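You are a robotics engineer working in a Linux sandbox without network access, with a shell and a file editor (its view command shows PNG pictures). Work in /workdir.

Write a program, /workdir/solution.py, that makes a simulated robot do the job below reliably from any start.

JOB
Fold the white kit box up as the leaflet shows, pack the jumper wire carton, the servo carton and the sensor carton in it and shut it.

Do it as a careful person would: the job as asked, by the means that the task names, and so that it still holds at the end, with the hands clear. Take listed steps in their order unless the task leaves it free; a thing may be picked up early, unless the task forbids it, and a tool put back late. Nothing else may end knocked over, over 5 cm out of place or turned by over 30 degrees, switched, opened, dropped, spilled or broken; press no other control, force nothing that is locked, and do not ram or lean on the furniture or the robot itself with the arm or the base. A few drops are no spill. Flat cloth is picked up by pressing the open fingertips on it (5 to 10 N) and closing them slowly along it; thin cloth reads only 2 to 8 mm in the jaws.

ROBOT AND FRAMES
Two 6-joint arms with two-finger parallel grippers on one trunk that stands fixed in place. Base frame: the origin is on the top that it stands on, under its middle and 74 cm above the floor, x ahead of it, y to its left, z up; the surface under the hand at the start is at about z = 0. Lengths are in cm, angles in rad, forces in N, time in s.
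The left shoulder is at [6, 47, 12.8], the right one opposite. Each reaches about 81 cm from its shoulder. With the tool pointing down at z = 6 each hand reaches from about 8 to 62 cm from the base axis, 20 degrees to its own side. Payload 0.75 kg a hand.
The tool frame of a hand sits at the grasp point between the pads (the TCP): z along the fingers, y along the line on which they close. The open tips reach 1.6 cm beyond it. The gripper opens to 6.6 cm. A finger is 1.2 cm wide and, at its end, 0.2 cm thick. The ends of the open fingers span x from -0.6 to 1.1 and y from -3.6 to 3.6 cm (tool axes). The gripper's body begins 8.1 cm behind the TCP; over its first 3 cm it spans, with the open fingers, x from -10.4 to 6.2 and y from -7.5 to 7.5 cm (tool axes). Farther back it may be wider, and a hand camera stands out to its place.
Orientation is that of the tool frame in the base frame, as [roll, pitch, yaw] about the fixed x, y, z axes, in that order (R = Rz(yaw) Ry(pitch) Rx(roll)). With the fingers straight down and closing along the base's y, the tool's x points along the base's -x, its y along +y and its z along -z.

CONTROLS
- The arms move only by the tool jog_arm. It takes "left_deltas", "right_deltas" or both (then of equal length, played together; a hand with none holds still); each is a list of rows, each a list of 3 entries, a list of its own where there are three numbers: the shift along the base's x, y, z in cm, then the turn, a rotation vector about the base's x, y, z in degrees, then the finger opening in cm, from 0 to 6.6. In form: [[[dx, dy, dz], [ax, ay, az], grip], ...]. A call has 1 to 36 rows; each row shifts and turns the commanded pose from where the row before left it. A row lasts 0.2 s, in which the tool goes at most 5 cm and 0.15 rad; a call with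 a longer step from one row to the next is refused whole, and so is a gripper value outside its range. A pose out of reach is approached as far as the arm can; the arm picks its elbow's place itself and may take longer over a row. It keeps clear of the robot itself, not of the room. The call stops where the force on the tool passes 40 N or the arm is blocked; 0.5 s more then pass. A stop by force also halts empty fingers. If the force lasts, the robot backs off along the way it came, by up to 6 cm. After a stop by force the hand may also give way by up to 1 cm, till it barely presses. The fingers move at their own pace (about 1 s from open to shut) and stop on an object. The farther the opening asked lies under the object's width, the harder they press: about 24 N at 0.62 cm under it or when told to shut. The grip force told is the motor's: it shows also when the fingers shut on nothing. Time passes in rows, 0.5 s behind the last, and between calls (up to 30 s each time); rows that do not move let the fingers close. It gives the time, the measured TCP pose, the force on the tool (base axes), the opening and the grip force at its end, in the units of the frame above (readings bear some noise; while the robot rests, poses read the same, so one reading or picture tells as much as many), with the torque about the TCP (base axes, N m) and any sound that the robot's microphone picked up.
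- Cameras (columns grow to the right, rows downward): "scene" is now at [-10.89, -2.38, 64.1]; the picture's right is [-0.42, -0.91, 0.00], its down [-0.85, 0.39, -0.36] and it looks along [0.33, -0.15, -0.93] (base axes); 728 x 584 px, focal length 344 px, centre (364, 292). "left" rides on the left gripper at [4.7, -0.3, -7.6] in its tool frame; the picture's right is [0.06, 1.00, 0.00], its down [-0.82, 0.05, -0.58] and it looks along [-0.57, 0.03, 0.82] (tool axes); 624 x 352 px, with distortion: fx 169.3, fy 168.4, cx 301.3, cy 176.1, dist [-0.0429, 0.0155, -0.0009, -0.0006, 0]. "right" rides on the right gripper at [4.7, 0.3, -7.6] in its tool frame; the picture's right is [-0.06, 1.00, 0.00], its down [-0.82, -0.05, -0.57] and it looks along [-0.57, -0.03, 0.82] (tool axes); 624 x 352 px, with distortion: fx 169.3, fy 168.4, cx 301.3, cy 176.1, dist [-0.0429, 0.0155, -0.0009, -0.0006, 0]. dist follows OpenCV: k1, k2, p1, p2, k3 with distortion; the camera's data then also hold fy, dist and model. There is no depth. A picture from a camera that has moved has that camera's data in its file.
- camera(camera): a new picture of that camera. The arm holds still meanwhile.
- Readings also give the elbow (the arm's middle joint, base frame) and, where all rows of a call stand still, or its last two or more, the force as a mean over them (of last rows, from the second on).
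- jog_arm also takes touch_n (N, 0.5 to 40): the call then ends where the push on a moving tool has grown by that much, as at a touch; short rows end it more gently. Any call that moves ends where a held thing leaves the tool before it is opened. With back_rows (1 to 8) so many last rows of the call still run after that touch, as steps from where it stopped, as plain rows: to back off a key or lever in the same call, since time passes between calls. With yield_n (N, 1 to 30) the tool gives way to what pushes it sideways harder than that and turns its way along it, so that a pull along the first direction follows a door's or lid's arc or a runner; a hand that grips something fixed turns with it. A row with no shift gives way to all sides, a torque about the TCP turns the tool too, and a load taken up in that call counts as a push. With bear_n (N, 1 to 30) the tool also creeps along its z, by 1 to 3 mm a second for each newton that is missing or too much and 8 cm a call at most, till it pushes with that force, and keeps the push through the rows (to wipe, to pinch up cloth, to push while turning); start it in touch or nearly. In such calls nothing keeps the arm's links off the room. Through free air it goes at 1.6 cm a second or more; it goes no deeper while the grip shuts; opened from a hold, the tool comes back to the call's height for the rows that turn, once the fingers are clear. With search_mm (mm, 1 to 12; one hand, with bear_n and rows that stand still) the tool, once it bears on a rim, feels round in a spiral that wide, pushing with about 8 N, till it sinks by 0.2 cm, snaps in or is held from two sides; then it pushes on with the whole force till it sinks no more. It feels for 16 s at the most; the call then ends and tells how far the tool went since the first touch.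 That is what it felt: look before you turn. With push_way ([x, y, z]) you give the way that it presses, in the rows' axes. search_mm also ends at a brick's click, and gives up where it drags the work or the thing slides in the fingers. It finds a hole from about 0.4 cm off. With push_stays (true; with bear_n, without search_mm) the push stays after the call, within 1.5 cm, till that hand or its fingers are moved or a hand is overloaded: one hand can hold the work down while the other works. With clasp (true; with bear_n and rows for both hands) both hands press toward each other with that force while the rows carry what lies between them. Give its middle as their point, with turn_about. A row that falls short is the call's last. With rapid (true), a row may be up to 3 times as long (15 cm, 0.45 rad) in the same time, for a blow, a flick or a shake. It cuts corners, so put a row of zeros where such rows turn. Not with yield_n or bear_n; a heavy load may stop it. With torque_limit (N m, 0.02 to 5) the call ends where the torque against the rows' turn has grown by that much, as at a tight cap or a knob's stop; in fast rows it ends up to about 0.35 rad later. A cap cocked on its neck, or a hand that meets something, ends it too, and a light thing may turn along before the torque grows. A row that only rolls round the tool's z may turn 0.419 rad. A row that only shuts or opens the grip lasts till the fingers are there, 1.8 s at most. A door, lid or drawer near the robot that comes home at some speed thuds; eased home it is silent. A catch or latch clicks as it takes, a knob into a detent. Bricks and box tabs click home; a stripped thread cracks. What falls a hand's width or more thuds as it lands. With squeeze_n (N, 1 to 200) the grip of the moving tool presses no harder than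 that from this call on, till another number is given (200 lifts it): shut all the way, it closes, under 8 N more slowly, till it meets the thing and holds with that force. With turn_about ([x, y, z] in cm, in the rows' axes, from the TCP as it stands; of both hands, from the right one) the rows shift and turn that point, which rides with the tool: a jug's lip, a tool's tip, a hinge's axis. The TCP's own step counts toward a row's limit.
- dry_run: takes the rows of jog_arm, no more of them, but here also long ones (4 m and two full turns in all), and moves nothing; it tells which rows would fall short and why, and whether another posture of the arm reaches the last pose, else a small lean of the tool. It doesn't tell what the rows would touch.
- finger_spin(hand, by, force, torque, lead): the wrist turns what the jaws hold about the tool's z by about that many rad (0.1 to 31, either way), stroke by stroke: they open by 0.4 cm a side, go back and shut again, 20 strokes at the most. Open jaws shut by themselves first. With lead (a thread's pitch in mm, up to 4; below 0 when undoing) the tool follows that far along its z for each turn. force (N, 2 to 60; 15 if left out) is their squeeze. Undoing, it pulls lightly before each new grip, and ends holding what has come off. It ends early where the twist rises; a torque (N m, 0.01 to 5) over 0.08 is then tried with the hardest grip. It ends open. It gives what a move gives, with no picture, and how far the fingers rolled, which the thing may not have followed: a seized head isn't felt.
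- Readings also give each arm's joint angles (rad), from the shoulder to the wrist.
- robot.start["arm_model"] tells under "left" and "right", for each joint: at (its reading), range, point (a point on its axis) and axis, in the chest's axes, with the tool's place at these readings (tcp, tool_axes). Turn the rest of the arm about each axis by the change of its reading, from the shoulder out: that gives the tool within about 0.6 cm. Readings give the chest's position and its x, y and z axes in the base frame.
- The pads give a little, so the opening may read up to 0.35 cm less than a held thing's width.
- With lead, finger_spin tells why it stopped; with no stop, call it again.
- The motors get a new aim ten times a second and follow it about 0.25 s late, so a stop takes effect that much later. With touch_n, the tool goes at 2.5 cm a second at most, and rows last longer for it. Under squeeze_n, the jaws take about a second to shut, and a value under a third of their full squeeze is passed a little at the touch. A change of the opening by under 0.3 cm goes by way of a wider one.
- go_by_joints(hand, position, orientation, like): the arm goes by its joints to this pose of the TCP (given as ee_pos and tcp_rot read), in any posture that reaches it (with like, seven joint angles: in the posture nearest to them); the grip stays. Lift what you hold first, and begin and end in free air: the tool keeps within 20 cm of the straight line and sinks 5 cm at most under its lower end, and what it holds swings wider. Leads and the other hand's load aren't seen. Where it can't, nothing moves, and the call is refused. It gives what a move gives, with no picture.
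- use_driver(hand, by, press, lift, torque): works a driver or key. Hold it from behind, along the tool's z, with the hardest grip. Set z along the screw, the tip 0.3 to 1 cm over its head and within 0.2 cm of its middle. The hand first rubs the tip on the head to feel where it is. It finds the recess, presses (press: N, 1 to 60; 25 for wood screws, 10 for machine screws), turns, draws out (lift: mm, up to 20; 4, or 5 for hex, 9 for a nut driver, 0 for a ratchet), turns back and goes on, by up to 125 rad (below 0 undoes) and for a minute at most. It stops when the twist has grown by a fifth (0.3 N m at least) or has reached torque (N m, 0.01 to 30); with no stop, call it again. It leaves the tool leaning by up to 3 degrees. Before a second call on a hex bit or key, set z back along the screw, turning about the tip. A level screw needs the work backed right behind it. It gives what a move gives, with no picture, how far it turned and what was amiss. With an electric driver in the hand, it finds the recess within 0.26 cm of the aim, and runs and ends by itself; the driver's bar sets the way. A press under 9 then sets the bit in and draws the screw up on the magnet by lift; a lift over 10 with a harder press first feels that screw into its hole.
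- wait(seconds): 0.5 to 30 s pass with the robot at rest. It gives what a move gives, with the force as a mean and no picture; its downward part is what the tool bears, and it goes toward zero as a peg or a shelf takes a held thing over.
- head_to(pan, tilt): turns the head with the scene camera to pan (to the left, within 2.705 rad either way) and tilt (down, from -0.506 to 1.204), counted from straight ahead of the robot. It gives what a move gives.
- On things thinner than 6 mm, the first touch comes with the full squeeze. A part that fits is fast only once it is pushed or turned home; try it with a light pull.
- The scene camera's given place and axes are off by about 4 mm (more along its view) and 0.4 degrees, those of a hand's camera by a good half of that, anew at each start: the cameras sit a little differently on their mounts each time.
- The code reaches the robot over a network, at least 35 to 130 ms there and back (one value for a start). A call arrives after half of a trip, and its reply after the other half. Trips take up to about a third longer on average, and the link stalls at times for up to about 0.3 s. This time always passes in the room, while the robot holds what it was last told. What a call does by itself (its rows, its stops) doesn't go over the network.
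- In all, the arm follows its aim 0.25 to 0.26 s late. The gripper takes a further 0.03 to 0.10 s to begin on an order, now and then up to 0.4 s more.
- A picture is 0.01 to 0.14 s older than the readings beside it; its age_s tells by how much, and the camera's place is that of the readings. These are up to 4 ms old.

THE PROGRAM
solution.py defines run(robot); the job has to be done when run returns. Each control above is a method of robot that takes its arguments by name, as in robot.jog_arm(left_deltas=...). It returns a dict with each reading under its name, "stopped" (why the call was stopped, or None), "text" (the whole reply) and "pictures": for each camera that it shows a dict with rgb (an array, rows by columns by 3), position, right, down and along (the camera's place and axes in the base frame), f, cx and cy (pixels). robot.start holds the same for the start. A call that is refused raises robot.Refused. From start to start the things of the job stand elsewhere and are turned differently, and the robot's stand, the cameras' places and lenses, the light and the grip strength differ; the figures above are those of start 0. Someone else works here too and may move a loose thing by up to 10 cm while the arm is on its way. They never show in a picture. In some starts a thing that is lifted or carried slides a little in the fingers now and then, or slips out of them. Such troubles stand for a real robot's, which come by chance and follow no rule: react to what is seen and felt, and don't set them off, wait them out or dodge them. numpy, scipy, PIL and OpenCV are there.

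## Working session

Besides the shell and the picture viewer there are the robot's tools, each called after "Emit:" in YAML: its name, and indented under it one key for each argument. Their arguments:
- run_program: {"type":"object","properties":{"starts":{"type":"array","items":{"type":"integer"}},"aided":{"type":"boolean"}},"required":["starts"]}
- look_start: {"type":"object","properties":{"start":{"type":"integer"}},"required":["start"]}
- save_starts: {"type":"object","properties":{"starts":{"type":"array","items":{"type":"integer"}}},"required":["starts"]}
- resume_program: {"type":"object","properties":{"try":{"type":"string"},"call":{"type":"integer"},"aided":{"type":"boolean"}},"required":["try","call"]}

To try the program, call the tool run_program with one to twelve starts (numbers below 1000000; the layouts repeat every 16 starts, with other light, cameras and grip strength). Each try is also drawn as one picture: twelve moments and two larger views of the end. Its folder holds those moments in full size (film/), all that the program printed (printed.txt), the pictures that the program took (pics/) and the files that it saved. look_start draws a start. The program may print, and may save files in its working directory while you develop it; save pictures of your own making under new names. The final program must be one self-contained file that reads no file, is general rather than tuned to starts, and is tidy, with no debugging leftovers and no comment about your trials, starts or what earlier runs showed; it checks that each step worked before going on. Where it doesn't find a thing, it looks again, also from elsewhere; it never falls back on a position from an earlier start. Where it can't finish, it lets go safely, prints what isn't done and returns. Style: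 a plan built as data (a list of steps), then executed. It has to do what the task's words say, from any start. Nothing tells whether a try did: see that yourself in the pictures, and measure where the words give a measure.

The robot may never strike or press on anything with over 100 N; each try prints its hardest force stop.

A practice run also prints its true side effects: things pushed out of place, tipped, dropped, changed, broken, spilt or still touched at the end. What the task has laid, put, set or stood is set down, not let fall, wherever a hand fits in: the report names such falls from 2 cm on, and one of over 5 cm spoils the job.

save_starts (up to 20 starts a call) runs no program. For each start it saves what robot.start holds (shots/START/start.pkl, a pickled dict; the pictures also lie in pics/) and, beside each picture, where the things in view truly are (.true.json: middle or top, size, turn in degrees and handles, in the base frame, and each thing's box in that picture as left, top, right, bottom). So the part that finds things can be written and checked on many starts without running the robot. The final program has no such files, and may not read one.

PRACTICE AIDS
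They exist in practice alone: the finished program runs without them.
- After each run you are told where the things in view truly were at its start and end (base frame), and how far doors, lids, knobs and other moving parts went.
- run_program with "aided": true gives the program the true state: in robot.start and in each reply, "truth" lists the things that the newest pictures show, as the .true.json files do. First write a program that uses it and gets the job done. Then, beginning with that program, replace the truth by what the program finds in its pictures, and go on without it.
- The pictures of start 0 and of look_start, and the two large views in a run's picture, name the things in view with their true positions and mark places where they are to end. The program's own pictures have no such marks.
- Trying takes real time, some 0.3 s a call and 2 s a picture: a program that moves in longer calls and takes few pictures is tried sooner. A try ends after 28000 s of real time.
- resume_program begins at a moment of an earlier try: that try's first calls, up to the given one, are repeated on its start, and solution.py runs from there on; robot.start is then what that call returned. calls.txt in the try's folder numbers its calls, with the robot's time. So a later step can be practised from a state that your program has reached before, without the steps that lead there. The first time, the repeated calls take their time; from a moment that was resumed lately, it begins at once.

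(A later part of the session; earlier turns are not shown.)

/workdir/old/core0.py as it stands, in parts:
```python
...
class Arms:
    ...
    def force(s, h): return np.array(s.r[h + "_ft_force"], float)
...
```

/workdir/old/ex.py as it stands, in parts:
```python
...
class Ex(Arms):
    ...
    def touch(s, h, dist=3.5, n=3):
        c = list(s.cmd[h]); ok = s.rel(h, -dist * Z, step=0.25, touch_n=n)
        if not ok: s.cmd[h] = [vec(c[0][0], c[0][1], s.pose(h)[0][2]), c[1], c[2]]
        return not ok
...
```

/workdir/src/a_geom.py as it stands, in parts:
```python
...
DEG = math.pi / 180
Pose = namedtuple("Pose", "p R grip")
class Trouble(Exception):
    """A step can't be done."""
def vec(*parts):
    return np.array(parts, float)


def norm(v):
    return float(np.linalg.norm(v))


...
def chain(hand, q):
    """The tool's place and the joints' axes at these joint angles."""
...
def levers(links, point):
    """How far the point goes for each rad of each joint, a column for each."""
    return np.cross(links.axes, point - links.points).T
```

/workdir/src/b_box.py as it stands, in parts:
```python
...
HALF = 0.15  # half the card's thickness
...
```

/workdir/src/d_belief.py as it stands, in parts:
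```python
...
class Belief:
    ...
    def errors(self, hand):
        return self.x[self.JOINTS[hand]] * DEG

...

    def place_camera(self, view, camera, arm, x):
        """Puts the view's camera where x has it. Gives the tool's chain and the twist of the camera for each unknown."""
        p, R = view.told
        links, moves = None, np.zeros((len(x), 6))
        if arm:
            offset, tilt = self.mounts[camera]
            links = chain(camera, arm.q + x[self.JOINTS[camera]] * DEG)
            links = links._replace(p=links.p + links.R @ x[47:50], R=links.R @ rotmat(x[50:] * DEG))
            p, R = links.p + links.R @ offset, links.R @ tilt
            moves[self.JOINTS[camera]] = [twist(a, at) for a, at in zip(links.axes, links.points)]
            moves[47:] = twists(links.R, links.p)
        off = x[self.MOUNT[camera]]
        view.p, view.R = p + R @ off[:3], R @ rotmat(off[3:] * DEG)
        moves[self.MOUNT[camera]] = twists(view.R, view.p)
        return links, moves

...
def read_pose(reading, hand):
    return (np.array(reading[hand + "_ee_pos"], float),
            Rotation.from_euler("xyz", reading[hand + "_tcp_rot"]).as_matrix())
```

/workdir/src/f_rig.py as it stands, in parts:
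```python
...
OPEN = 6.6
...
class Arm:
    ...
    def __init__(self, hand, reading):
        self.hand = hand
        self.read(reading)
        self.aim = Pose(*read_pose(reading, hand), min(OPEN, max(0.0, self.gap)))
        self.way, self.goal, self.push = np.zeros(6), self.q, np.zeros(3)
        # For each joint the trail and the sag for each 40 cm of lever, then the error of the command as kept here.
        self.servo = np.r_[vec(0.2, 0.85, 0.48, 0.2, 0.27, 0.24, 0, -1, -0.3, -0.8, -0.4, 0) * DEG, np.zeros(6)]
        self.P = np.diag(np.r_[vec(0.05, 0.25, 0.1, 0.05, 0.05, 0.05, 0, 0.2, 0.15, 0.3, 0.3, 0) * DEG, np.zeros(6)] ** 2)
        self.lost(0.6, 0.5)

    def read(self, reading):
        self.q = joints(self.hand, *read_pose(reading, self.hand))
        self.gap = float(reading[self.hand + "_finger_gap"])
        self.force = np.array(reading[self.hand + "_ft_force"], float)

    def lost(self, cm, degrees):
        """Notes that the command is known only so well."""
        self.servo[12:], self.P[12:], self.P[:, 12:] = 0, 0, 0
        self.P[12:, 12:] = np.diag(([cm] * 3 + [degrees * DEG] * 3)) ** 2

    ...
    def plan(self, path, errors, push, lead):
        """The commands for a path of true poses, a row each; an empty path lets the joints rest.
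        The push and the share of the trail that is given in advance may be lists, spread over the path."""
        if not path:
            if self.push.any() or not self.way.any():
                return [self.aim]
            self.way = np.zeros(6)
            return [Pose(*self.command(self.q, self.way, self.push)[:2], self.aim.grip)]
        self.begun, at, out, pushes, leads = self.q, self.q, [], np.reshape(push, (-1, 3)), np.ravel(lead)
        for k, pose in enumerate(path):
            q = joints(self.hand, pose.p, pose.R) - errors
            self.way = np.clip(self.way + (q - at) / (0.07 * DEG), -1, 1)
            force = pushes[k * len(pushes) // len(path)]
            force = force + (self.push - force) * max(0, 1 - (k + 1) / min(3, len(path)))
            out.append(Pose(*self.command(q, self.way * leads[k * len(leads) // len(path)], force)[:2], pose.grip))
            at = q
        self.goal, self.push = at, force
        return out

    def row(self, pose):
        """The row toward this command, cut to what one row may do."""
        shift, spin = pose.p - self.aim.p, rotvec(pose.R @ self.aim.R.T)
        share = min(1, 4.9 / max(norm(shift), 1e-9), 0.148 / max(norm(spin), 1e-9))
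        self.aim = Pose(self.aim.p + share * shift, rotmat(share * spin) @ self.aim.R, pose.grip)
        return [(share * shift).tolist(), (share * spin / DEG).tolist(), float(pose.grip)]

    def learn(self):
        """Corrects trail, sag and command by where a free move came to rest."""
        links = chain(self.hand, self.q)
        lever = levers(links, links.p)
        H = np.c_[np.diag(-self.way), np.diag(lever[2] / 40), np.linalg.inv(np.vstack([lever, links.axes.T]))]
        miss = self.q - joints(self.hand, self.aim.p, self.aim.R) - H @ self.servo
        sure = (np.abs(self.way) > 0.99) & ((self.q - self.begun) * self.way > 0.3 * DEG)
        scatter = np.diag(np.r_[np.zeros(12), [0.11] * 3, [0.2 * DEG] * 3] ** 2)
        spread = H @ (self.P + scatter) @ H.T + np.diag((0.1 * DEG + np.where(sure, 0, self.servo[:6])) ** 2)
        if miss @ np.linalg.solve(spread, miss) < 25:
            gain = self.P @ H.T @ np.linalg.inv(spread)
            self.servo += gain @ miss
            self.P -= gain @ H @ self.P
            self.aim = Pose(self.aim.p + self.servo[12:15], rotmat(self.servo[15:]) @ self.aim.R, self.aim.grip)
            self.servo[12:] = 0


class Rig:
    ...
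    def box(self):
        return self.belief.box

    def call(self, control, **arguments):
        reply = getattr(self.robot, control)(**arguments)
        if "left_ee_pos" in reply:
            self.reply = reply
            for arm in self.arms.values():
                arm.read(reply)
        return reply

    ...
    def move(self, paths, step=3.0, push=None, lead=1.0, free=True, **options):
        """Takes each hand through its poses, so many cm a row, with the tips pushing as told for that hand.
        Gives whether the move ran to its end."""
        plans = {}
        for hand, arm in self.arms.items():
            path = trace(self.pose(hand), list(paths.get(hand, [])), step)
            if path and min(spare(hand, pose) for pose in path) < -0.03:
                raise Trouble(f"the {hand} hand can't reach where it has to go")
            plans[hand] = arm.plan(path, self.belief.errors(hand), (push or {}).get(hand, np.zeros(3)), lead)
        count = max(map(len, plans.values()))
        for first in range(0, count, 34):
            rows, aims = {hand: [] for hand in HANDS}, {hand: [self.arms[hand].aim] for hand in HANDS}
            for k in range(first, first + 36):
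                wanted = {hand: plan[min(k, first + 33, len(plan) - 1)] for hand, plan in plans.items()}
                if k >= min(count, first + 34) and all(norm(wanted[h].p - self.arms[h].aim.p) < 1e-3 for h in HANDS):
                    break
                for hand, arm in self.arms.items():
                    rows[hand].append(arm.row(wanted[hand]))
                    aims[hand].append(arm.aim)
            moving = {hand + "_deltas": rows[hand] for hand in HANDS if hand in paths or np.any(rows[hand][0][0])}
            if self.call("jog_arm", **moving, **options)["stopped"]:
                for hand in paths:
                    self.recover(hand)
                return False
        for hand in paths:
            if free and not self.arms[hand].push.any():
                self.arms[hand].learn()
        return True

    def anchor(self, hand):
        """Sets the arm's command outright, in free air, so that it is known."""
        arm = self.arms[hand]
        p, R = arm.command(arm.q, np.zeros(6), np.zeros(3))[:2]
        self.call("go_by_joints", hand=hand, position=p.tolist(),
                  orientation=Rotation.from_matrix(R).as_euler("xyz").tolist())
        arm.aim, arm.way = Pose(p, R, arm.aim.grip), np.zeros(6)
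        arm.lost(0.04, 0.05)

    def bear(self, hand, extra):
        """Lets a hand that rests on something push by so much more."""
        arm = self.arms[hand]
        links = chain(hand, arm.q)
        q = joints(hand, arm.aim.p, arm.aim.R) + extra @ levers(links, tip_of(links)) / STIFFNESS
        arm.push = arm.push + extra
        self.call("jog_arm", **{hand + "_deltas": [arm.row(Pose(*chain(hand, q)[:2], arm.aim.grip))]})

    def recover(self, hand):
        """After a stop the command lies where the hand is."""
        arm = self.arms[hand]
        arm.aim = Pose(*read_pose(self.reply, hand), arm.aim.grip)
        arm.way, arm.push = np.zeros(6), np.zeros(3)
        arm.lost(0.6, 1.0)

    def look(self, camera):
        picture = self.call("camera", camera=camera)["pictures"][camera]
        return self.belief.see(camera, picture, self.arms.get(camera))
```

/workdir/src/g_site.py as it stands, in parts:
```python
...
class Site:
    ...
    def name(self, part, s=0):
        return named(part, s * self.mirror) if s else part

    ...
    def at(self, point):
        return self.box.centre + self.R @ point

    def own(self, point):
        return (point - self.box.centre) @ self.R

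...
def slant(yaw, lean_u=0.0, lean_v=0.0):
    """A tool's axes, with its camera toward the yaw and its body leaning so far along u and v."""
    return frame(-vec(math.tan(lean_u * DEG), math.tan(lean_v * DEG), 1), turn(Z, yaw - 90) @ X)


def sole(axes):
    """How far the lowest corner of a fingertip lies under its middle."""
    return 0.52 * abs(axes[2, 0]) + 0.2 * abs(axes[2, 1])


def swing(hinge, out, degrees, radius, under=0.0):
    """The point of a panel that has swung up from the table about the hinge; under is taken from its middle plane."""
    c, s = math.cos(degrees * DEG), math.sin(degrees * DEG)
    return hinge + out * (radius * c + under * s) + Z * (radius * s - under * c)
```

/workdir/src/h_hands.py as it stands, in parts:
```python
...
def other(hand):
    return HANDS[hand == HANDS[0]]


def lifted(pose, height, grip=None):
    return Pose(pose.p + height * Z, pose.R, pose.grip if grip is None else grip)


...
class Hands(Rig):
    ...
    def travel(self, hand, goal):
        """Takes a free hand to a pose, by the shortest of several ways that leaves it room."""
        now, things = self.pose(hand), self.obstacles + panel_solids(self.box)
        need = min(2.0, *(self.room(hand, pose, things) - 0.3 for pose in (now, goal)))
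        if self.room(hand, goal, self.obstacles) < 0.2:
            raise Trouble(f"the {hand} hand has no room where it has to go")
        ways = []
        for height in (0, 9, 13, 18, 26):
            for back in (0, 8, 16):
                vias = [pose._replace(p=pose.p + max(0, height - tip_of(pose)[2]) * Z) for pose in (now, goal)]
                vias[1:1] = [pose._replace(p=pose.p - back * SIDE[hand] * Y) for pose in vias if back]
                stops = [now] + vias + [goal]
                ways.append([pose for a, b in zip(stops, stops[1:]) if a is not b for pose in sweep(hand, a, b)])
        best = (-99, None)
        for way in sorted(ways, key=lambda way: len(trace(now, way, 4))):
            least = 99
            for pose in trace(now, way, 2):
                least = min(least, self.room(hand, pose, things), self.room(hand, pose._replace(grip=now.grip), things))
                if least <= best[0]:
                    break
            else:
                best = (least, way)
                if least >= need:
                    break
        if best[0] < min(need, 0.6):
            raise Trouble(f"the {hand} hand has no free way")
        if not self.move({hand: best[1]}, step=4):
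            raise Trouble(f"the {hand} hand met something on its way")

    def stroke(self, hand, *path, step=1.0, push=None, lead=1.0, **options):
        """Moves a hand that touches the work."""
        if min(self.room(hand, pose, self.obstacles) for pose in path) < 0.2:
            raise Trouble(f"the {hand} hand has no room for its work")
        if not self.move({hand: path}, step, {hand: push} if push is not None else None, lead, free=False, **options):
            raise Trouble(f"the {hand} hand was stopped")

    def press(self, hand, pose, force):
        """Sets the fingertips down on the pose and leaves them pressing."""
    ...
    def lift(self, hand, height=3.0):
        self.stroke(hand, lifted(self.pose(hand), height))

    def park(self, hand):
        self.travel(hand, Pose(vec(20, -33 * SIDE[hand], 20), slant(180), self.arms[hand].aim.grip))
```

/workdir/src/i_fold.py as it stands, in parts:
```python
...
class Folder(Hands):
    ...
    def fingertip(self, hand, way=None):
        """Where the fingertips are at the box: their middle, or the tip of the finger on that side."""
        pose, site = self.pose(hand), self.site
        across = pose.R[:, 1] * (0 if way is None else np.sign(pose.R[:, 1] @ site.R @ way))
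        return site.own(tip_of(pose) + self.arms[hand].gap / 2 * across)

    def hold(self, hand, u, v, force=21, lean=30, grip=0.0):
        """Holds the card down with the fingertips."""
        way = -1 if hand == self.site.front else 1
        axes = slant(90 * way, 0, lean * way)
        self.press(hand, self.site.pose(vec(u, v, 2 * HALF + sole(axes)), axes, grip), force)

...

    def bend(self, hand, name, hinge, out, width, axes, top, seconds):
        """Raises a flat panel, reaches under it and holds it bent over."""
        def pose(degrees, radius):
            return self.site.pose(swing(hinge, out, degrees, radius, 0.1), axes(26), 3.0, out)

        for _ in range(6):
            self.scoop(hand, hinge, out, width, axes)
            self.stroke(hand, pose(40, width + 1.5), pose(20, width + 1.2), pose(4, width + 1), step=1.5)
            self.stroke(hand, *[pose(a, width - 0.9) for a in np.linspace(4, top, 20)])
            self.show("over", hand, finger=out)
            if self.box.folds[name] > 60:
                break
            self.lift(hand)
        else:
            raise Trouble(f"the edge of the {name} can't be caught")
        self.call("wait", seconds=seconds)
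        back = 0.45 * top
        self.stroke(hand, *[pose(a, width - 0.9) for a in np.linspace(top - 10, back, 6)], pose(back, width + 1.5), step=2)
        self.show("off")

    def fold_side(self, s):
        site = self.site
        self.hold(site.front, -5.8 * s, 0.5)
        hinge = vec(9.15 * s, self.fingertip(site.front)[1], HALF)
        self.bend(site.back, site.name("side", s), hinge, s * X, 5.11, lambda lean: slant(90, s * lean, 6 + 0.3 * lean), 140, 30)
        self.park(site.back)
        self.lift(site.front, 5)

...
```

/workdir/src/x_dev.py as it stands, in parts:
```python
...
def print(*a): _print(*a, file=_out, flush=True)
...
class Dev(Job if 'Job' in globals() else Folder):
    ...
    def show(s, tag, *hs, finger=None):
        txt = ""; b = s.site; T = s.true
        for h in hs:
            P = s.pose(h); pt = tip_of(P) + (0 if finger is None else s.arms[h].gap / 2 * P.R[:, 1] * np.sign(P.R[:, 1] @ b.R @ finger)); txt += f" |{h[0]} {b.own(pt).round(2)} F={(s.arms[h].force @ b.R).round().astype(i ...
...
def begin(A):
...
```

```bash
cd /workdir; ./last
```

```text
== /workdir/runs/028_start13
s1 N18 sq8 phi-5: in -1.31/0.53 out -0.04/-0.06 F21 gap 5.25 5.21 F7 slid -0.2 ANG 1.3
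s1 N18 sq8 phi-3.5: in -1.28/0.34 out 0.08/-0.10 F24 gap 5.67 5.18 F6 slid -0.4 ANG 0.1
s1 N18 sq8 phi-2: in -1.22/0.16 out 0.18/-0.11 F22 gap 5.75 5.50 F7 slid -0.2 ANG 13.1
s1 N18 sq8 phi-0.5: in -1.37/0.18 out 0.12/0.04 F18 gap 6.40 5.26 F7 slid 0.2 ANG 1.0
s1 N18 sq8 phi1: in -1.46/0.15 out 0.03/0.19 F19 gap 6.43 5.26 F8 slid 0.2 ANG 0.7
s1 N12 sq5 phi-5: in -1.16/0.47 out 0.20/-0.09 F18 gap 5.23 5.14 F3 slid -0.4 ANG 1.4
s1 N12 sq5 phi-3.5: in -1.30/0.29 out 0.10/-0.12 F17 gap 5.17 5.09 F2 slid -0.8 ANG 1.3
s1 N12 sq5 phi-2: in -1.25/0.16 out 0.21/-0.11 F15 gap 5.76 5.25 F1 slid -0.5 ANG 0.0
s1 N12 sq5 phi-0.5: in -1.26/0.15 out 0.21/0.06 F15 gap 5.24 5.21 F3 slid -1.1 ANG 0.1
s1 N12 sq5 phi1: in -1.37/0.17 out 0.11/0.24 F14 gap 5.32 5.27 F1 slid 0.4 ANG 0.1
s1 N22 sq12 phi-5: in -1.21/0.51 out 0.08/-0.09 F27 gap 5.23 5.17 F8 slid -0.3 ANG 1.4
s1 N22 sq12 phi-3.5: in -1.35/0.35 out -0.01/-0.10 F26 gap 5.31 5.14 F8 slid -0.2 ANG 0.7
s1 N22 sq12 phi-2: in -1.23/0.17 out 0.12/-0.13 F24 gap 6.08 5.95 F10 slid 0.1 ANG 14.3
s1 N22 sq12 phi-0.5: in -1.45/0.16 out 0.06/0.03 F25 gap 5.69 5.06 F10 slid -0.6 ANG 0.0
s1 N22 sq12 phi1: in -1.54/0.17 out -0.06/0.17 F25 gap 6.52 5.34 F7 slid 0.4 ANG 0.1
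s-1 N18 sq8 phi-5: in -1.00/0.52 out 0.41/-0.04 F31 gap 5.44 5.17 F-2 slid -0.3 ANG 1.0
s-1 N18 sq8 phi-3.5: in -1.04/0.37 out 0.34/-0.03 F26 gap 5.36 5.19 F-1 slid -0.4 ANG -0.0
s-1 N18 sq8 phi-2: in -0.99/0.26 out 0.44/0.02 F23 gap 6.12 5.17 F-1 slid -0.2 ANG -0.0
Traceback (most recent call last):
  File "solution.py", line 1033, in run
    try: experiment(A)
  File "solution.py", line 1062, in experiment
    A.stroke(L, *[pose(9, 6.6, 6.6)] * 2, lifted(pose(9, 6.6, 6.6), 2))
  File "solution.py", line 849, in stroke
    raise Trouble(f"the {hand} hand has no room for its work")
<run_path>.Trouble: the left hand has no room for its work

== /workdir/runs/028_start7
s1 N18 sq8 phi-5: in -1.31/0.77 out 0.01/0.22 F26 gap 5.39 5.55 F8 slid 0.0 ANG 12.8
s1 N18 sq8 phi-3.5: in -1.10/0.60 out 0.27/0.20 F24 gap 5.35 5.10 F8 slid -0.1 ANG 0.1
s1 N18 sq8 phi-2: in -1.24/0.46 out 0.16/0.22 F22 gap 6.30 6.22 F12 slid 0.2 ANG 13.4
s1 N18 sq8 phi-0.5: in -1.25/0.44 out 0.23/0.33 F26 gap 6.36 5.28 F10 slid 0.3 ANG 0.9
s1 N18 sq8 phi1: in -1.23/0.47 out 0.24/0.53 F23 gap 6.34 5.41 F9 slid 0.2 ANG 0.6
s1 N12 sq5 phi-5: in -1.07/0.79 out 0.27/0.24 F22 gap 5.40 5.20 F6 slid -0.4 ANG 0.6
s1 N12 sq5 phi-3.5: in -1.19/0.61 out 0.25/0.22 F16 gap 5.32 5.16 F5 slid -0.1 ANG 0.9
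s1 N12 sq5 phi-2: in -1.15/0.44 out 0.28/0.20 F18 gap 5.84 5.56 F2 slid -0.2 ANG 0.0
s1 N12 sq5 phi-0.5: in -1.12/0.45 out 0.36/0.36 F19 gap 6.19 5.23 F7 slid 0.2 ANG 1.2
s1 N12 sq5 phi1: in -1.24/0.49 out 0.25/0.56 F17 gap 6.31 5.29 F6 slid 0.4 ANG 0.7
s1 N22 sq12 phi-5: in -1.04/0.80 out 0.26/0.25 F31 gap 5.30 5.15 F11 slid -0.2 ANG 0.7
s1 N22 sq12 phi-3.5: in -1.12/0.67 out 0.25/0.24 F29 gap 5.22 5.07 F12 slid 0.0 ANG 0.7
s1 N22 sq12 phi-2: in -1.08/0.47 out 0.24/0.21 F29 gap 6.18 6.13 F14 slid 0.2 ANG 13.5
s1 N22 sq12 phi-0.5: in -1.19/0.45 out 0.29/0.34 F27 gap 6.27 5.33 F16 slid 0.2 ANG 0.6
s1 N22 sq12 phi1: in -1.33/0.46 out 0.16/0.49 F29 gap 6.43 5.20 F16 slid 0.2 ANG 0.2
Traceback (most recent call last):
  File "solution.py", line 1033, in run
    try: experiment(A)
  File "solution.py", line 1053, in experiment
    A.travel(L, lifted(pose(phi0, 6.6, 6.6), 2))
  File "solution.py", line 822, in travel
    raise Trouble(f"the {hand} hand has no room where it has to go")
<run_path>.Trouble: the left hand has no room where it has to go
```

```bash
cd /workdir; mkdir -p bak; cp -r src bak/src_1410; python3 - <<'E'
p='src/i_fold.py'; s=open(p).read()
a=s.index("    def hold("); b=s.index("    def bend(")
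s=s[:a]+'''    def hold(self, hand, u, v, force=21, lean_u=0.0):
        """Holds the card down with the fingertips."""
        way = -1 if hand == self.site.front else 1
        axes = slant(90 * way, lean_u, 32 * way)
        self.press(hand, self.site.pose(vec(u, v, 2 * HALF + sole(axes)), axes), force)

    def scoop(self, hand, hinge, out, width, axes, top=46, preload=9):
        """Lifts a flat panel so that it stays ajar: a fingertip on the table presses against its edge and takes it
        along. axes gives the tool's axes for a lean away from the hinge."""
        def pose(degrees, radius):
            point = swing(hinge, out, degrees, radius, HALF - sole(axes(7)))
            return site.pose(point, axes(7), OPEN, out)

        site = self.site
        self.travel(hand, lifted(pose(0, width + 0.55), 2))
        self.look(hand)
        site = self.site
        self.stroke(hand, *[pose(0, width + 0.55)] * 2, step=0.7, push=-3 * Z)
        self.trail = [site.own(self.site.at(self.fingertip(hand, out))) - hinge - width * out]
        self.stroke(hand, *[pose(0, width - 0.1)] * 3, push=-8 * site.R @ out - 2 * Z)
        for _ in range(4):
            radius = (site.own(self.site.at(self.fingertip(hand, out))) - hinge) @ out
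            self.trail.append(round(radius - width, 2))
            if radius < width - 0.2:
                break
            self.bear(hand, -4 * site.R @ out)
        angles = np.r_[2:min(top, 12) + 1:2, 15:top + 1:3]
        self.stroke(hand, *[pose(a, radius) for a in angles],
                    push=[preload * site.R @ (hinge - swing(hinge, out, a, 1)) for a in angles])
        self.caught = dict(self.true)
        self.stroke(hand, pose(angles[-1], width + 1.2), step=0.7)

'''+s[b:]
open(p,'w').write(s)
E
cat > exp/e10.py <<'E'
def experiment(A):
    begin(A); S = A.site; F, L = S.front, S.back
    for s in (-1, 1, -1, 1):
        A.hold(F, -5.8 * s, 0, lean_u=-10 * s); nm = S.name("side", s); out = s * X
        for k, pre in enumerate((9, 6, 9, 6)):
            hinge = vec(9.15 * s, A.fingertip(F)[1], HALF); b0 = A.box.centre
            A.scoop(L, hinge, out, 5.11, lambda lean: slant(90, s * lean, 0), top=12, preload=pre)
            print(f"s{s} pre{pre}", *A.trail, f"slid {(A.box.centre - b0) @ A.site.R @ out:.1f} Fh {A.arms[F].force[2]:.0f} ANG {A.caught.get(nm)}")
        A.park(L); A.lift(F)
E
./mk e10
```

```text
(no output)
```

Emit:
run_program:
  starts: [7,13,4]
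  aided: true

```text
start 7: the program ran to its end; ended at 224 s after 159 calls; force stops 1, the hardest at 40 N; side effects: none; picture: runs/029_start7/film.png
truly, at the start (base frame, cm): white kit box middle [17.9, 11.6, 0.2], turned 4.0 degrees; jumper wire carton middle [17.7, -15.2, 0.9], turned -75.0 degrees; white kit box inside top [17.9, 11.8, 0.3], turned 4.0 degrees; servo carton middle [28.2, -17.9, 1.0], turned 138.0 degrees; sensor carton middle [1.0, -11.7, 1.0], turned 171.0 degrees; white kit box right side middle [29.6, 12.4, 0.2], turned to 0.0 degrees (shut 90.0, open 0.0); box leaflet middle [52.1, 13.6, 13.3], turned -103.0 degrees; white kit box right front ear middle [30.4, 1.2, 0.2], turned to -0.0 degrees (shut 90.0, open 0.0); white kit box right back ear middle [28.9, 23.5, 0.2], turned to 0.0 degrees (shut 90.0, open 0.0); white kit box front wall middle [18.7, 0.4, 0.2], turned to -0.0 degrees (shut 90.0, open 0.0); white kit box wall top middle [18.9, -2.5, 0.2], turned to -0.0 degrees (shut 90.0, open 0.0); white kit box inner wall middle [19.1, -5.3, 0.2], turned to -0.0 degrees (shut 90.0, open 0.0); white kit box back wall middle [17.2, 22.8, 0.2], turned to -0.0 degrees (shut 90.0, open 0.0); white kit box right lid wing middle [27.1, 34.5, 0.2], turned to 0.0 degrees (shut 90.0, open 0.0); white kit box left side middle [6.2, 10.8, 0.2], turned to 0.0 degrees (shut 90.0, open 0.0); white kit box left front ear middle [7.0, -0.4, 0.2], turned to -0.0 degrees (shut 90.0, open 0.0)
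truly, at the end (base frame, cm): white kit box middle [18.9, 11.3, 0.2], turned 0.0 degrees; jumper wire carton middle [17.7, -15.2, 0.9], turned -75.0 degrees; white kit box inside top [18.9, 11.5, 0.3], turned 0.0 degrees; servo carton middle [28.2, -17.9, 1.0], turned 138.0 degrees; sensor carton middle [1.0, -11.7, 1.0], turned 171.0 degrees; white kit box left side middle [7.2, 11.2, 0.2], turned to 0.1 degrees (shut 90.0, open 0.0); white kit box left back ear middle [7.1, 22.4, 0.2], turned to 0.8 degrees (shut 90.0, open 0.0); white kit box back wall middle [18.8, 22.5, 0.2], turned to -0.0 degrees (shut 90.0, open 0.0); white kit box left front ear middle [7.2, 0.0, 0.2], turned to 0.3 degrees (shut 90.0, open 0.0); white kit box front wall middle [18.9, 0.1, 0.2], turned to 0.0 degrees (shut 90.0, open 0.0); white kit box wall top middle [19.0, -2.8, 0.2], turned to -0.1 degrees (shut 90.0, open 0.0); white kit box right side middle [30.6, 11.4, 0.2], turned to 1.3 degrees (shut 90.0, open 0.0); white kit box right lid wing middle [29.4, 33.6, 0.2], turned to 0.1 degrees (shut 90.0, open 0.0); white kit box lid middle [18.7, 33.2, 0.2], turned to 0.0 degrees (shut 90.0, open 0.0); white kit box inner wall middle [19.0, -5.7, 0.2], turned to -0.0 degrees (shut 90.0, open 0.0); white kit box lid flap middle [18.7, 43.5, 0.2], turned to 0.0 degrees (shut 90.0, open 0.0)
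truly, parts that move: white kit box right side turns from 90 (shut) to 0 (open) degrees: 0 at the start, 0 to 9.2 on the way, 1.3 at the end; white kit box right front ear turns from 90 (shut) to 0 (open) degrees: -0 at the start, -0 to 0.3 on the way, 0.2 at the end; white kit box right back ear turns from 90 (shut) to 0 (open) degrees: 0 at the start, 0 to 0.4 on the way, 0.3 at the end; white kit box front wall turns from 90 (shut) to 0 (open) degrees: -0 at the start, -0 to 0.3 on the way, 0 at the end; white kit box wall top turns from 90 (shut) to 0 (open) degrees: -0 at the start, -0.1 to -0 on the way, -0.1 at the end; white kit box inner wall turns from 90 (shut) to 0 (open) degrees: -0 at the start, -0 to -0 on the way, -0 at the end; white kit box back wall turns from 90 (shut) to 0 (open) degrees: -0 at the start, -0 to 0.2 on the way, -0 at the end; white kit box right lid wing turns from 90 (shut) to 0 (open) degrees: 0 at the start, 0 to 0.1 on the way, 0.1 at the end

start 13: the program ran to its end; ended at 201 s after 142 calls; force stops 0; side effects: none; picture: runs/029_start13/film.png
truly, at the start (base frame, cm): white kit box middle [18.2, 14.4, 0.2], turned -1.0 degrees; jumper wire carton middle [11.3, -16.4, 0.9], turned -61.0 degrees; white kit box inside top [18.2, 14.6, 0.3], turned -1.0 degrees; servo carton middle [1.3, -18.0, 1.0], turned -139.0 degrees; sensor carton middle [31.7, -15.8, 1.0], turned 161.0 degrees; box leaflet middle [48.7, 17.8, 13.3], turned -70.0 degrees; white kit box right side middle [29.9, 14.3, 0.2], turned to 0.0 degrees (shut 90.0, open 0.0); white kit box right front ear middle [29.8, 3.0, 0.2], turned to -0.0 degrees (shut 90.0, open 0.0); white kit box inner wall middle [18.0, -2.5,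 0.2], turned to -0.0 degrees (shut 90.0, open 0.0); white kit box right back ear middle [30.1, 25.5, 0.2], turned to 0.0 degrees (shut 90.0, open 0.0); white kit box front wall middle [18.1, 3.2, 0.2], turned to -0.0 degrees (shut 90.0, open 0.0); white kit box wall top middle [18.0, 0.3, 0.2], turned to -0.0 degrees (shut 90.0, open 0.0); white kit box back wall middle [18.4, 25.7, 0.2], turned to -0.0 degrees (shut 90.0, open 0.0); label printer power button middle [48.1, -40.2, 8.3], slid to -0.0 (shut 0.0, open 0.2); white kit box right lid wing middle [29.2, 36.6, 0.2], turned to 0.0 degrees (shut 90.0, open 0.0); white kit box left side middle [6.5, 14.6, 0.2], turned to 0.0 degrees (shut 90.0, open 0.0)
truly, at the end (base frame, cm): white kit box middle [19.3, 13.6, 0.2], turned -2.0 degrees; jumper wire carton middle [11.3, -16.4, 0.9], turned -61.0 degrees; white kit box inside top [19.3, 13.8, 0.3], turned -2.0 degrees; servo carton middle [1.3, -18.0, 1.0], turned -139.0 degrees; sensor carton middle [31.7, -15.8, 1.0], turned 161.0 degrees; white kit box left side middle [7.5, 14.1, 0.2], turned to 0.2 degrees (shut 90.0, open 0.0); white kit box left front ear middle [7.2, 2.8, 0.2], turned to 0.2 degrees (shut 90.0, open 0.0); white kit box left back ear middle [8.0, 25.2, 0.2], turned to 0.2 degrees (shut 90.0, open 0.0); white kit box front wall middle [18.9, 2.4, 0.2], turned to 0.1 degrees (shut 90.0, open 0.0); white kit box back wall middle [19.7, 24.9, 0.2], turned to -0.0 degrees (shut 90.0, open 0.0); white kit box wall top middle [18.8, -0.5, 0.2], turned to -0.0 degrees (shut 90.0, open 0.0); white kit box inner wall middle [18.7, -3.3, 0.2], turned to -0.0 degrees (shut 90.0, open 0.0); white kit box right side middle [31.0, 13.2, 0.2], turned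 to 0.4 degrees (shut 90.0, open 0.0); white kit box lid middle [20.0, 35.5, 0.2], turned to 0.0 degrees (shut 90.0, open 0.0); white kit box right front ear middle [30.6, 2.0, 0.2], turned to 0.1 degrees (shut 90.0, open 0.0); white kit box right back ear middle [31.3, 24.4, 0.2], turned to 0.0 degrees (shut 90.0, open 0.0)
truly, parts that move: white kit box right side turns from 90 (shut) to 0 (open) degrees: 0 at the start, 0 to 8.1 on the way, 0.4 at the end; white kit box right front ear turns from 90 (shut) to 0 (open) degrees: -0 at the start, -0 to 0.1 on the way, 0.1 at the end; white kit box inner wall turns from 90 (shut) to 0 (open) degrees: -0 at the start, -0 to -0 on the way, -0 at the end; white kit box right back ear turns from 90 (shut) to 0 (open) degrees: 0 at the start, 0 to 0.1 on the way, 0 at the end; white kit box front wall turns from 90 (shut) to 0 (open) degrees: -0 at the start, -0 to 0.1 on the way, 0.1 at the end; white kit box wall top turns from 90 (shut) to 0 (open) degrees: -0 at the start, -0 to -0 on the way, -0 at the end; white kit box back wall turns from 90 (shut) to 0 (open) degrees: -0 at the start, -0 to 0.2 on the way, -0 at the end; label printer power button slides from 0 (shut) to 2 (open) mm: -0 at the start, -0 to -0 on the way, -0 at the end

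start 4: the program ran to its end; ended at 104 s after 73 calls; force stops 1, the hardest at 40 N; side effects: pack box is still touched; pack box left side is still touched; picture: runs/029_start4/film.png
truly, at the start (base frame, cm): white kit box middle [11.0, -17.4, 0.2], turned 172.0 degrees; jumper wire carton middle [14.4, 15.8, 0.9], turned -82.0 degrees; white kit box inside top [11.0, -17.6, 0.3], turned 172.0 degrees; servo carton middle [23.2, 10.0, 1.0], turned -98.0 degrees; sensor carton middle [0.9, 11.0, 1.0], turned 93.0 degrees; white kit box left side middle [22.6, -19.1, 0.2], turned to 0.0 degrees (shut 90.0, open 0.0); white kit box left front ear middle [24.2, -7.9, 0.2], turned to -0.0 degrees (shut 90.0, open 0.0); white kit box left back ear middle [21.0, -30.1, 0.2], turned to 0.0 degrees (shut 90.0, open 0.0); white kit box inner wall middle [13.4, -0.6, 0.2], turned to -0.0 degrees (shut 90.0, open 0.0); white kit box front wall middle [12.6, -6.3, 0.2], turned to -0.0 degrees (shut 90.0, open 0.0); white kit box wall top middle [13.0, -3.4, 0.2], turned to -0.0 degrees (shut 90.0, open 0.0); white kit box back wall middle [9.4, -28.5, 0.2], turned to -0.0 degrees (shut 90.0, open 0.0); white kit box left lid wing middle [18.4, -40.9, 0.2], turned to 0.0 degrees (shut 90.0, open 0.0); white kit box lid middle [7.9, -39.1, 0.2], turned to 0.0 degrees (shut 90.0, open 0.0); white kit box right side middle [-0.6, -15.7, 0.2], turned to 0.0 degrees (shut 90.0, open 0.0); white kit box right front ear middle [1.0, -4.6, 0.2], turned to -0.0 degrees (shut 90.0, open 0.0)
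truly, at the end (base frame, cm): white kit box middle [13.1, -17.8, 0.2], turned 173.0 degrees; jumper wire carton middle [14.4, 15.8, 0.9], turned -82.0 degrees; white kit box inside top [13.0, -18.0, 0.3], turned 173.0 degrees; servo carton middle [23.2, 10.0, 1.0], turned -98.0 degrees; sensor carton middle [0.9, 11.0, 1.0], turned 93.0 degrees; white kit box left side middle [24.7, -19.3, 0.2], turned to -0.0 degrees (shut 90.0, open 0.0); white kit box right side middle [1.4, -16.3, 0.2], turned to 0.2 degrees (shut 90.0, open 0.0); white kit box left front ear middle [26.1, -8.2, 0.2], turned to 0.4 degrees (shut 90.0, open 0.0); white kit box front wall middle [14.5, -6.7, 0.2], turned to 0.2 degrees (shut 90.0, open 0.0); white kit box right front ear middle [2.9, -5.2, 0.2], turned to 0.2 degrees (shut 90.0, open 0.0); white kit box wall top middle [14.9, -3.8, 0.2], turned to -0.1 degrees (shut 90.0, open 0.0); white kit box left back ear middle [23.2, -30.4, 0.2], turned to 0.4 degrees (shut 90.0, open 0.0); white kit box back wall middle [11.6, -29.0, 0.2], turned to 0.0 degrees (shut 90.0, open 0.0); white kit box right back ear middle [0.0, -27.4, 0.2], turned to 0.2 degrees (shut 90.0, open 0.0); white kit box inner wall middle [15.2, -1.0, 0.2], turned to -0.0 degrees (shut 90.0, open 0.0); white kit box lid middle [10.3, -39.6, 0.2], turned to -0.0 degrees (shut 90.0, open 0.0)
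truly, parts that move: white kit box left side turns from 90 (shut) to 0 (open) degrees: 0 at the start, 0 to 0.5 on the way, -0 at the end; white kit box left front ear turns from 90 (shut) to 0 (open) degrees: -0 at the start, -0 to 0.4 on the way, 0.4 at the end; white kit box left back ear turns from 90 (shut) to 0 (open) degrees: 0 at the start, 0 to 0.5 on the way, 0.4 at the end; white kit box inner wall turns from 90 (shut) to 0 (open) degrees: -0 at the start, -0 to -0 on the way, -0 at the end; white kit box front wall turns from 90 (shut) to 0 (open) degrees: -0 at the start, -0 to 0.3 on the way, 0.2 at the end; white kit box wall top turns from 90 (shut) to 0 (open) degrees: -0 at the start, -0.1 to -0 on the way, -0.1 at the end; white kit box back wall turns from 90 (shut) to 0 (open) degrees: -0 at the start, -0 to 0.1 on the way, 0 at the end; white kit box left lid wing turns from 90 (shut) to 0 (open) degrees: 0 at the start, 0 to 0.1 on the way, 0.1 at the end
```

```bash
cd /workdir; ./last
```

```text
== /workdir/runs/029_start13
s-1 pre9 [-0.6   0.18 -0.25] -0.24 slid -0.6 Fh 16 ANG 7.4
s-1 pre6 [-0.57  0.17 -0.22] -0.13 -0.52 slid -0.5 Fh 17 ANG 7.6
s-1 pre9 [-0.57  0.29 -0.2 ] -0.09 -0.18 -0.48 slid -0.7 Fh 16 ANG 9.2
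s-1 pre6 [-0.57  0.22 -0.21] -0.03 -0.13 -0.44 slid -0.4 Fh 17 ANG 3.1
s1 pre9 [ 0.34  0.07 -0.22] -0.07 -0.3 slid -0.6 Fh 18 ANG 5.5
s1 pre6 [ 0.35  0.12 -0.18] -0.05 -0.21 slid -0.3 Fh 20 ANG 6.9
s1 pre9 [ 0.6   0.01 -0.14] -0.04 -0.13 -0.43 slid -0.5 Fh 20 ANG 7.4
s1 pre6 [ 0.46 -0.05 -0.13] -0.06 -0.07 -0.23 slid -0.3 Fh 20 ANG 6.7
s-1 pre9 [-0.57 -0.02 -0.17] -0.26 slid -0.5 Fh 17 ANG 8.7
s-1 pre6 [-0.55  0.12 -0.19] 0.0 -0.26 slid -0.4 Fh 15 ANG 8.3
s-1 pre9 [-0.59  0.07 -0.17] -0.06 -0.06 -0.51 slid -0.8 Fh 16 ANG 7.9
s-1 pre6 [-0.51  0.11 -0.17] -0.05 -0.06 -0.24 slid -0.4 Fh 14 ANG 9.0
s1 pre9 [ 0.51 -0.01 -0.11] -0.07 -0.25 slid -0.4 Fh 20 ANG 6.4
s1 pre6 [ 0.54  0.03 -0.12] -0.06 -0.09 -0.51 slid -0.6 Fh 21 ANG 6.2
s1 pre9 [ 0.43 -0.15 -0.12] -0.06 -0.12 -0.34 slid -0.4 Fh 20 ANG 8.1
s1 pre6 [ 0.53  0.02 -0.11] -0.06 -0.08 -0.26 slid -0.3 Fh 20 ANG 7.0
== /workdir/runs/029_start4
s-1 pre9 [-0.6  -0.01  0.18] -0.15 -0.18 -0.41 slid -0.6 Fh 20 ANG 4.5
s-1 pre6 [-0.47  0.08  0.12] 0.4 0.31 -0.15 -0.16 slid -0.3 Fh 21 ANG 6.0
s-1 pre9 [-0.53  0.06  0.1 ] -0.08 -0.1 -0.11 -0.63 slid -0.6 Fh 21 ANG 6.2
   ! 54.6 ['stopped in row 1 (left hand): the force on the tool passed its limit at 40 N (the readings are from after the stop); the commanded pose is now the mea']
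s-1 pre6 [-0.41  0.05  0.02] 0.25 -0.05 -0.09 -0.14 slid -0.9 Fh -0 ANG 0.2
s1 pre9 [-2.12 -0.27  0.18] -2.76 slid -0.1 Fh 12 ANG 0.0
s1 pre6 [-2.   -0.24  0.2 ] -2.67 slid -0.1 Fh 12 ANG 0.0
s1 pre9 [-1.81 -0.51  0.35] -2.42 slid -0.1 Fh 13 ANG 0.0
Traceback (most recent call last):
  File "solution.py", line 1041, in run
    try: experiment(A)
  File "solution.py", line 1056, in experiment
    A.scoop(L, hinge, out, 5.11, lambda lean: slant(90, s * lean, 0), top=12, preload=pre)
  File "solution.py", line 906, in scoop
    self.stroke(hand, *[pose(a, radius) for a in angles],
  File "solution.py", line 849, in stroke
    raise Trouble(f"the {hand} hand has no room for its work")
<run_path>.Trouble: the right hand has no room for its work

== /workdir/runs/029_start7
s-1 pre9 [-0.65  0.18 -0.21] -0.18 -0.44 slid -0.6 Fh 19 ANG 5.8
s-1 pre6 [-0.47  0.18 -0.15] 0.14 -0.09 -0.13 -0.34 slid -0.8 Fh 19 ANG 1.2
s-1 pre9 [-0.49  0.23 -0.15] 0.26 0.03 -0.11 -0.18 slid -0.7 Fh 18 ANG 9.2
s-1 pre6 [-0.56  0.16 -0.16] -0.1 -0.12 -0.15 -0.67 slid -0.6 Fh 19 ANG 6.5
s1 pre9 [ 0.44  0.1  -0.34] -0.07 -0.27 slid -0.6 Fh 21 ANG 9.2
s1 pre6 [ 0.45  0.06 -0.33] -0.03 -0.13 -0.52 slid -0.7 Fh 21 ANG 8.4
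   ! 90.4 ['stopped in row 1 (right hand): the force on the tool passed its limit at 40 N (the readings are from after the stop); the commanded pose is now the me']
s1 pre9 [ 0.49  0.04 -0.35] 0.02 -0.04 -0.33 slid -0.4 Fh 0 ANG -0.0
s1 pre6 [ 3.86  1.55 -0.31] 1.76 0.98 0.63 0.25 slid -0.6 Fh 1 ANG -0.0
s-1 pre9 [ 2.89  0.89 -0.06] -2.91 slid -0.4 Fh 18 ANG -0.0
s-1 pre6 [ 2.71  0.69 -0.09] -2.74 slid -0.2 Fh 18 ANG 0.0
s-1 pre9 [ 3.01  0.82 -0.09] -2.99 slid -0.2 Fh 19 ANG 0.0
s-1 pre6 [ 2.84  0.86 -0.08] -2.84 slid -0.2 Fh 19 ANG 0.0
s1 pre9 [ 3.46  1.41 -0.38] 1.83 1.24 0.65 0.17 slid -0.0 Fh 16 ANG 1.0
s1 pre6 [ 3.53  1.54 -0.38] 1.63 0.92 0.56 -0.02 slid -0.0 Fh 16 ANG 1.4
s1 pre9 [ 3.48  1.37 -0.4 ] 1.56 1.15 0.37 -0.0 slid -0.0 Fh 16 ANG 1.3
s1 pre6 [ 3.53  1.52 -0.38] 1.61 1.2 0.54 0.1 slid -0.0 Fh 16 ANG 1.3
```

```bash
cd /workdir; python3 - <<'E'
p='src/f_rig.py'; s=open(p).read()
s=s.replace('''            if self.call("jog_arm", **moving, **options)["stopped"]:
                for hand in paths:
                    self.recover(hand)
                return False
        for hand in paths:
            if free and not self.arms[hand].push.any():
                self.arms[hand].learn()
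        return True
''','''            self.jog(**moving, **options)
        for hand in paths:
            if free and not self.arms[hand].push.any():
                self.arms[hand].learn()

    def jog(self, **arguments):
        stopped = self.call("jog_arm", **arguments)["stopped"]
        if stopped:
            for hand, arm in self.arms.items():
                arm.aim = Pose(*read_pose(self.reply, hand), arm.aim.grip)
                arm.way, arm.push, arm.known = np.zeros(6), np.zeros(3), False
            raise Trouble(f"a move was stopped ({stopped})")
''')
s=s.replace('''        """Takes each hand through its poses, so many cm a row, with the tips pushing as told for that hand.
        Gives whether the move ran to its end."""''','''        """Takes each hand through its poses, so many cm a row, with the tips pushing as told for that hand."""''')
s=s.replace('''        arm.aim, arm.way = Pose(p, R, arm.aim.grip), np.zeros(6)
        arm.lost(0.04, 0.05)
''','''        arm.aim, arm.way, arm.known = Pose(p, R, arm.aim.grip), np.zeros(6), True
        arm.lost(0.04, 0.05)
''')
a=s.index("    def recover("); b=s.index("    def look(")
s=s[:a]+s[b:]
s=s.replace('''        self.call("jog_arm", **{hand + "_deltas": [arm.row(Pose(*chain(hand, q)[:2], arm.aim.grip))]})''','''        self.jog(**{hand + "_deltas": [arm.row(Pose(*chain(hand, q)[:2], arm.aim.grip))]})''')
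s=s.replace('''        if miss @ np.linalg.solve(spread, miss) < 25:
            gain''','''        surprise = miss @ np.linalg.solve(spread, miss)
        self.known &= surprise < 60
        if surprise < 25:
            gain''')
s=s.replace("self.way, self.goal, self.push = np.zeros(6), self.q, np.zeros(3)","self.way, self.push, self.known = np.zeros(6), np.zeros(3), False")
s=s.replace("self.goal, self.push = at, force","self.push = force")
open(p,'w').write(s)
p='src/h_hands.py'; s=open(p).read()
s=s.replace('''        if not self.move({hand: best[1]}, step=4):
            raise Trouble(f"the {hand} hand met something on its way")
''','''        self.move({hand: best[1]}, step=4)
        if not self.arms[hand].known:
            self.anchor(hand)
            self.move({hand: [goal]})
''')
s=s.replace('''        if not self.move({hand: path}, step, {hand: push} if push is not None else None, lead, free=False, **options):
            raise Trouble(f"the {hand} hand was stopped")
''','''        self.move({hand: path}, step, {hand: push} if push is not None else None, lead, free=False, **options)
''')
open(p,'w').write(s)
p='src/d_belief.py'; s=open(p).read()
s=s.replace('''    def place_camera(''','''    def touch(self, arm, point, height):
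        """Takes in that a point of the tool, in its own axes, rests at this height."""
        links = chain(arm.hand, arm.q + self.errors(arm.hand))
        at, H = links.p + links.R @ point, np.zeros(47)
        H[self.JOINTS[arm.hand]] = levers(links, at)[2] * DEG
        if abs(height - at[2]) < 0.6:
            gain = self.P @ H / (H @ self.P @ H + 0.05 ** 2)
            self.x, self.P = self.x + gain * (height - at[2]), self.P - np.outer(gain, H @ self.P)

    def place_camera(''')
open(p,'w').write(s)
p='src/i_fold.py'; s=open(p).read()
a=s.index("    def hold("); b=s.index("    def bend(")
s=s[:a]+'''    def hold(self, hand, u, v, force=18, lean_u=0.0):
        """Holds the card down with the fingertips."""
        way = -1 if hand == self.site.front else 1
        axes = slant(90 * way, lean_u, 32 * way)
        self.press(hand, self.site.pose(vec(u, v, 2 * HALF + sole(axes)), axes), force)

    def scoop(self, hand, hinge, out, width, axes, top=46):
        """Lifts a flat panel so that it stays ajar: a fingertip on the table presses against its edge, till the card
        gives way a little, and takes it along. axes gives the tool's axes for a lean away from the hinge."""
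        def pose(degrees, radius):
            return self.site.pose(swing(hinge, out, degrees, radius, HALF - sole(axes(7))), axes(7), OPEN, out)

        self.travel(hand, lifted(pose(0, width + 0.55), 2))
        self.look(hand)
        self.stroke(hand, *[pose(0, width + 0.55)] * 2, step=0.7, push=-3 * Z)
        self.belief.touch(self.arms[hand], self.pose(hand).R.T @ (self.site.at(self.fingertip(hand, out)) - self.pose(hand).p), sole(axes(7)) - 0.05)
        self.trail = [self.fingertip(hand, out) - hinge - width * out]
        site = self.site
        self.stroke(hand, *[pose(0, width - 0.1)] * 3, push=-8 * site.R @ out - 1.5 * Z)
        for _ in range(4):
            radius = (site.own(self.site.at(self.fingertip(hand, out))) - hinge) @ out
            self.trail.append(round(radius - width, 2))
            if radius < width - 0.2 or max(norm(arm.force) for arm in self.arms.values()) > 31:
                break
            self.bear(hand, -3.5 * site.R @ out)
        radius = (self.fingertip(hand, out) - hinge) @ out
        self.show("pressed " + " ".join(map(str, self.trail)), hand, other(hand), finger=out)
        angles = np.r_[2:13:2, 15:top + 1:3]
        self.stroke(hand, *[pose(a, radius) for a in angles],
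                    push=[8 * site.R @ (hinge - swing(hinge, out, a, 1)) for a in angles])
        self.show("arc", hand, finger=out)
        self.stroke(hand, pose(angles[-1], width + 1.2), step=0.7)

'''+s[b:]
s=s.replace("self.hold(site.front, -5.8 * s, 0.5)","self.hold(site.front, -5.8 * s, 0, lean_u=-10 * s)")
s=s.replace("lambda lean: slant(90, s * lean, 6 + 0.3 * lean), 140, 30)","lambda lean: slant(90, s * lean, 0.6 * (lean - 7)), 140, 30)")
open(p,'w').write(s)
E
./mk e6
```

```text
(no output)
```

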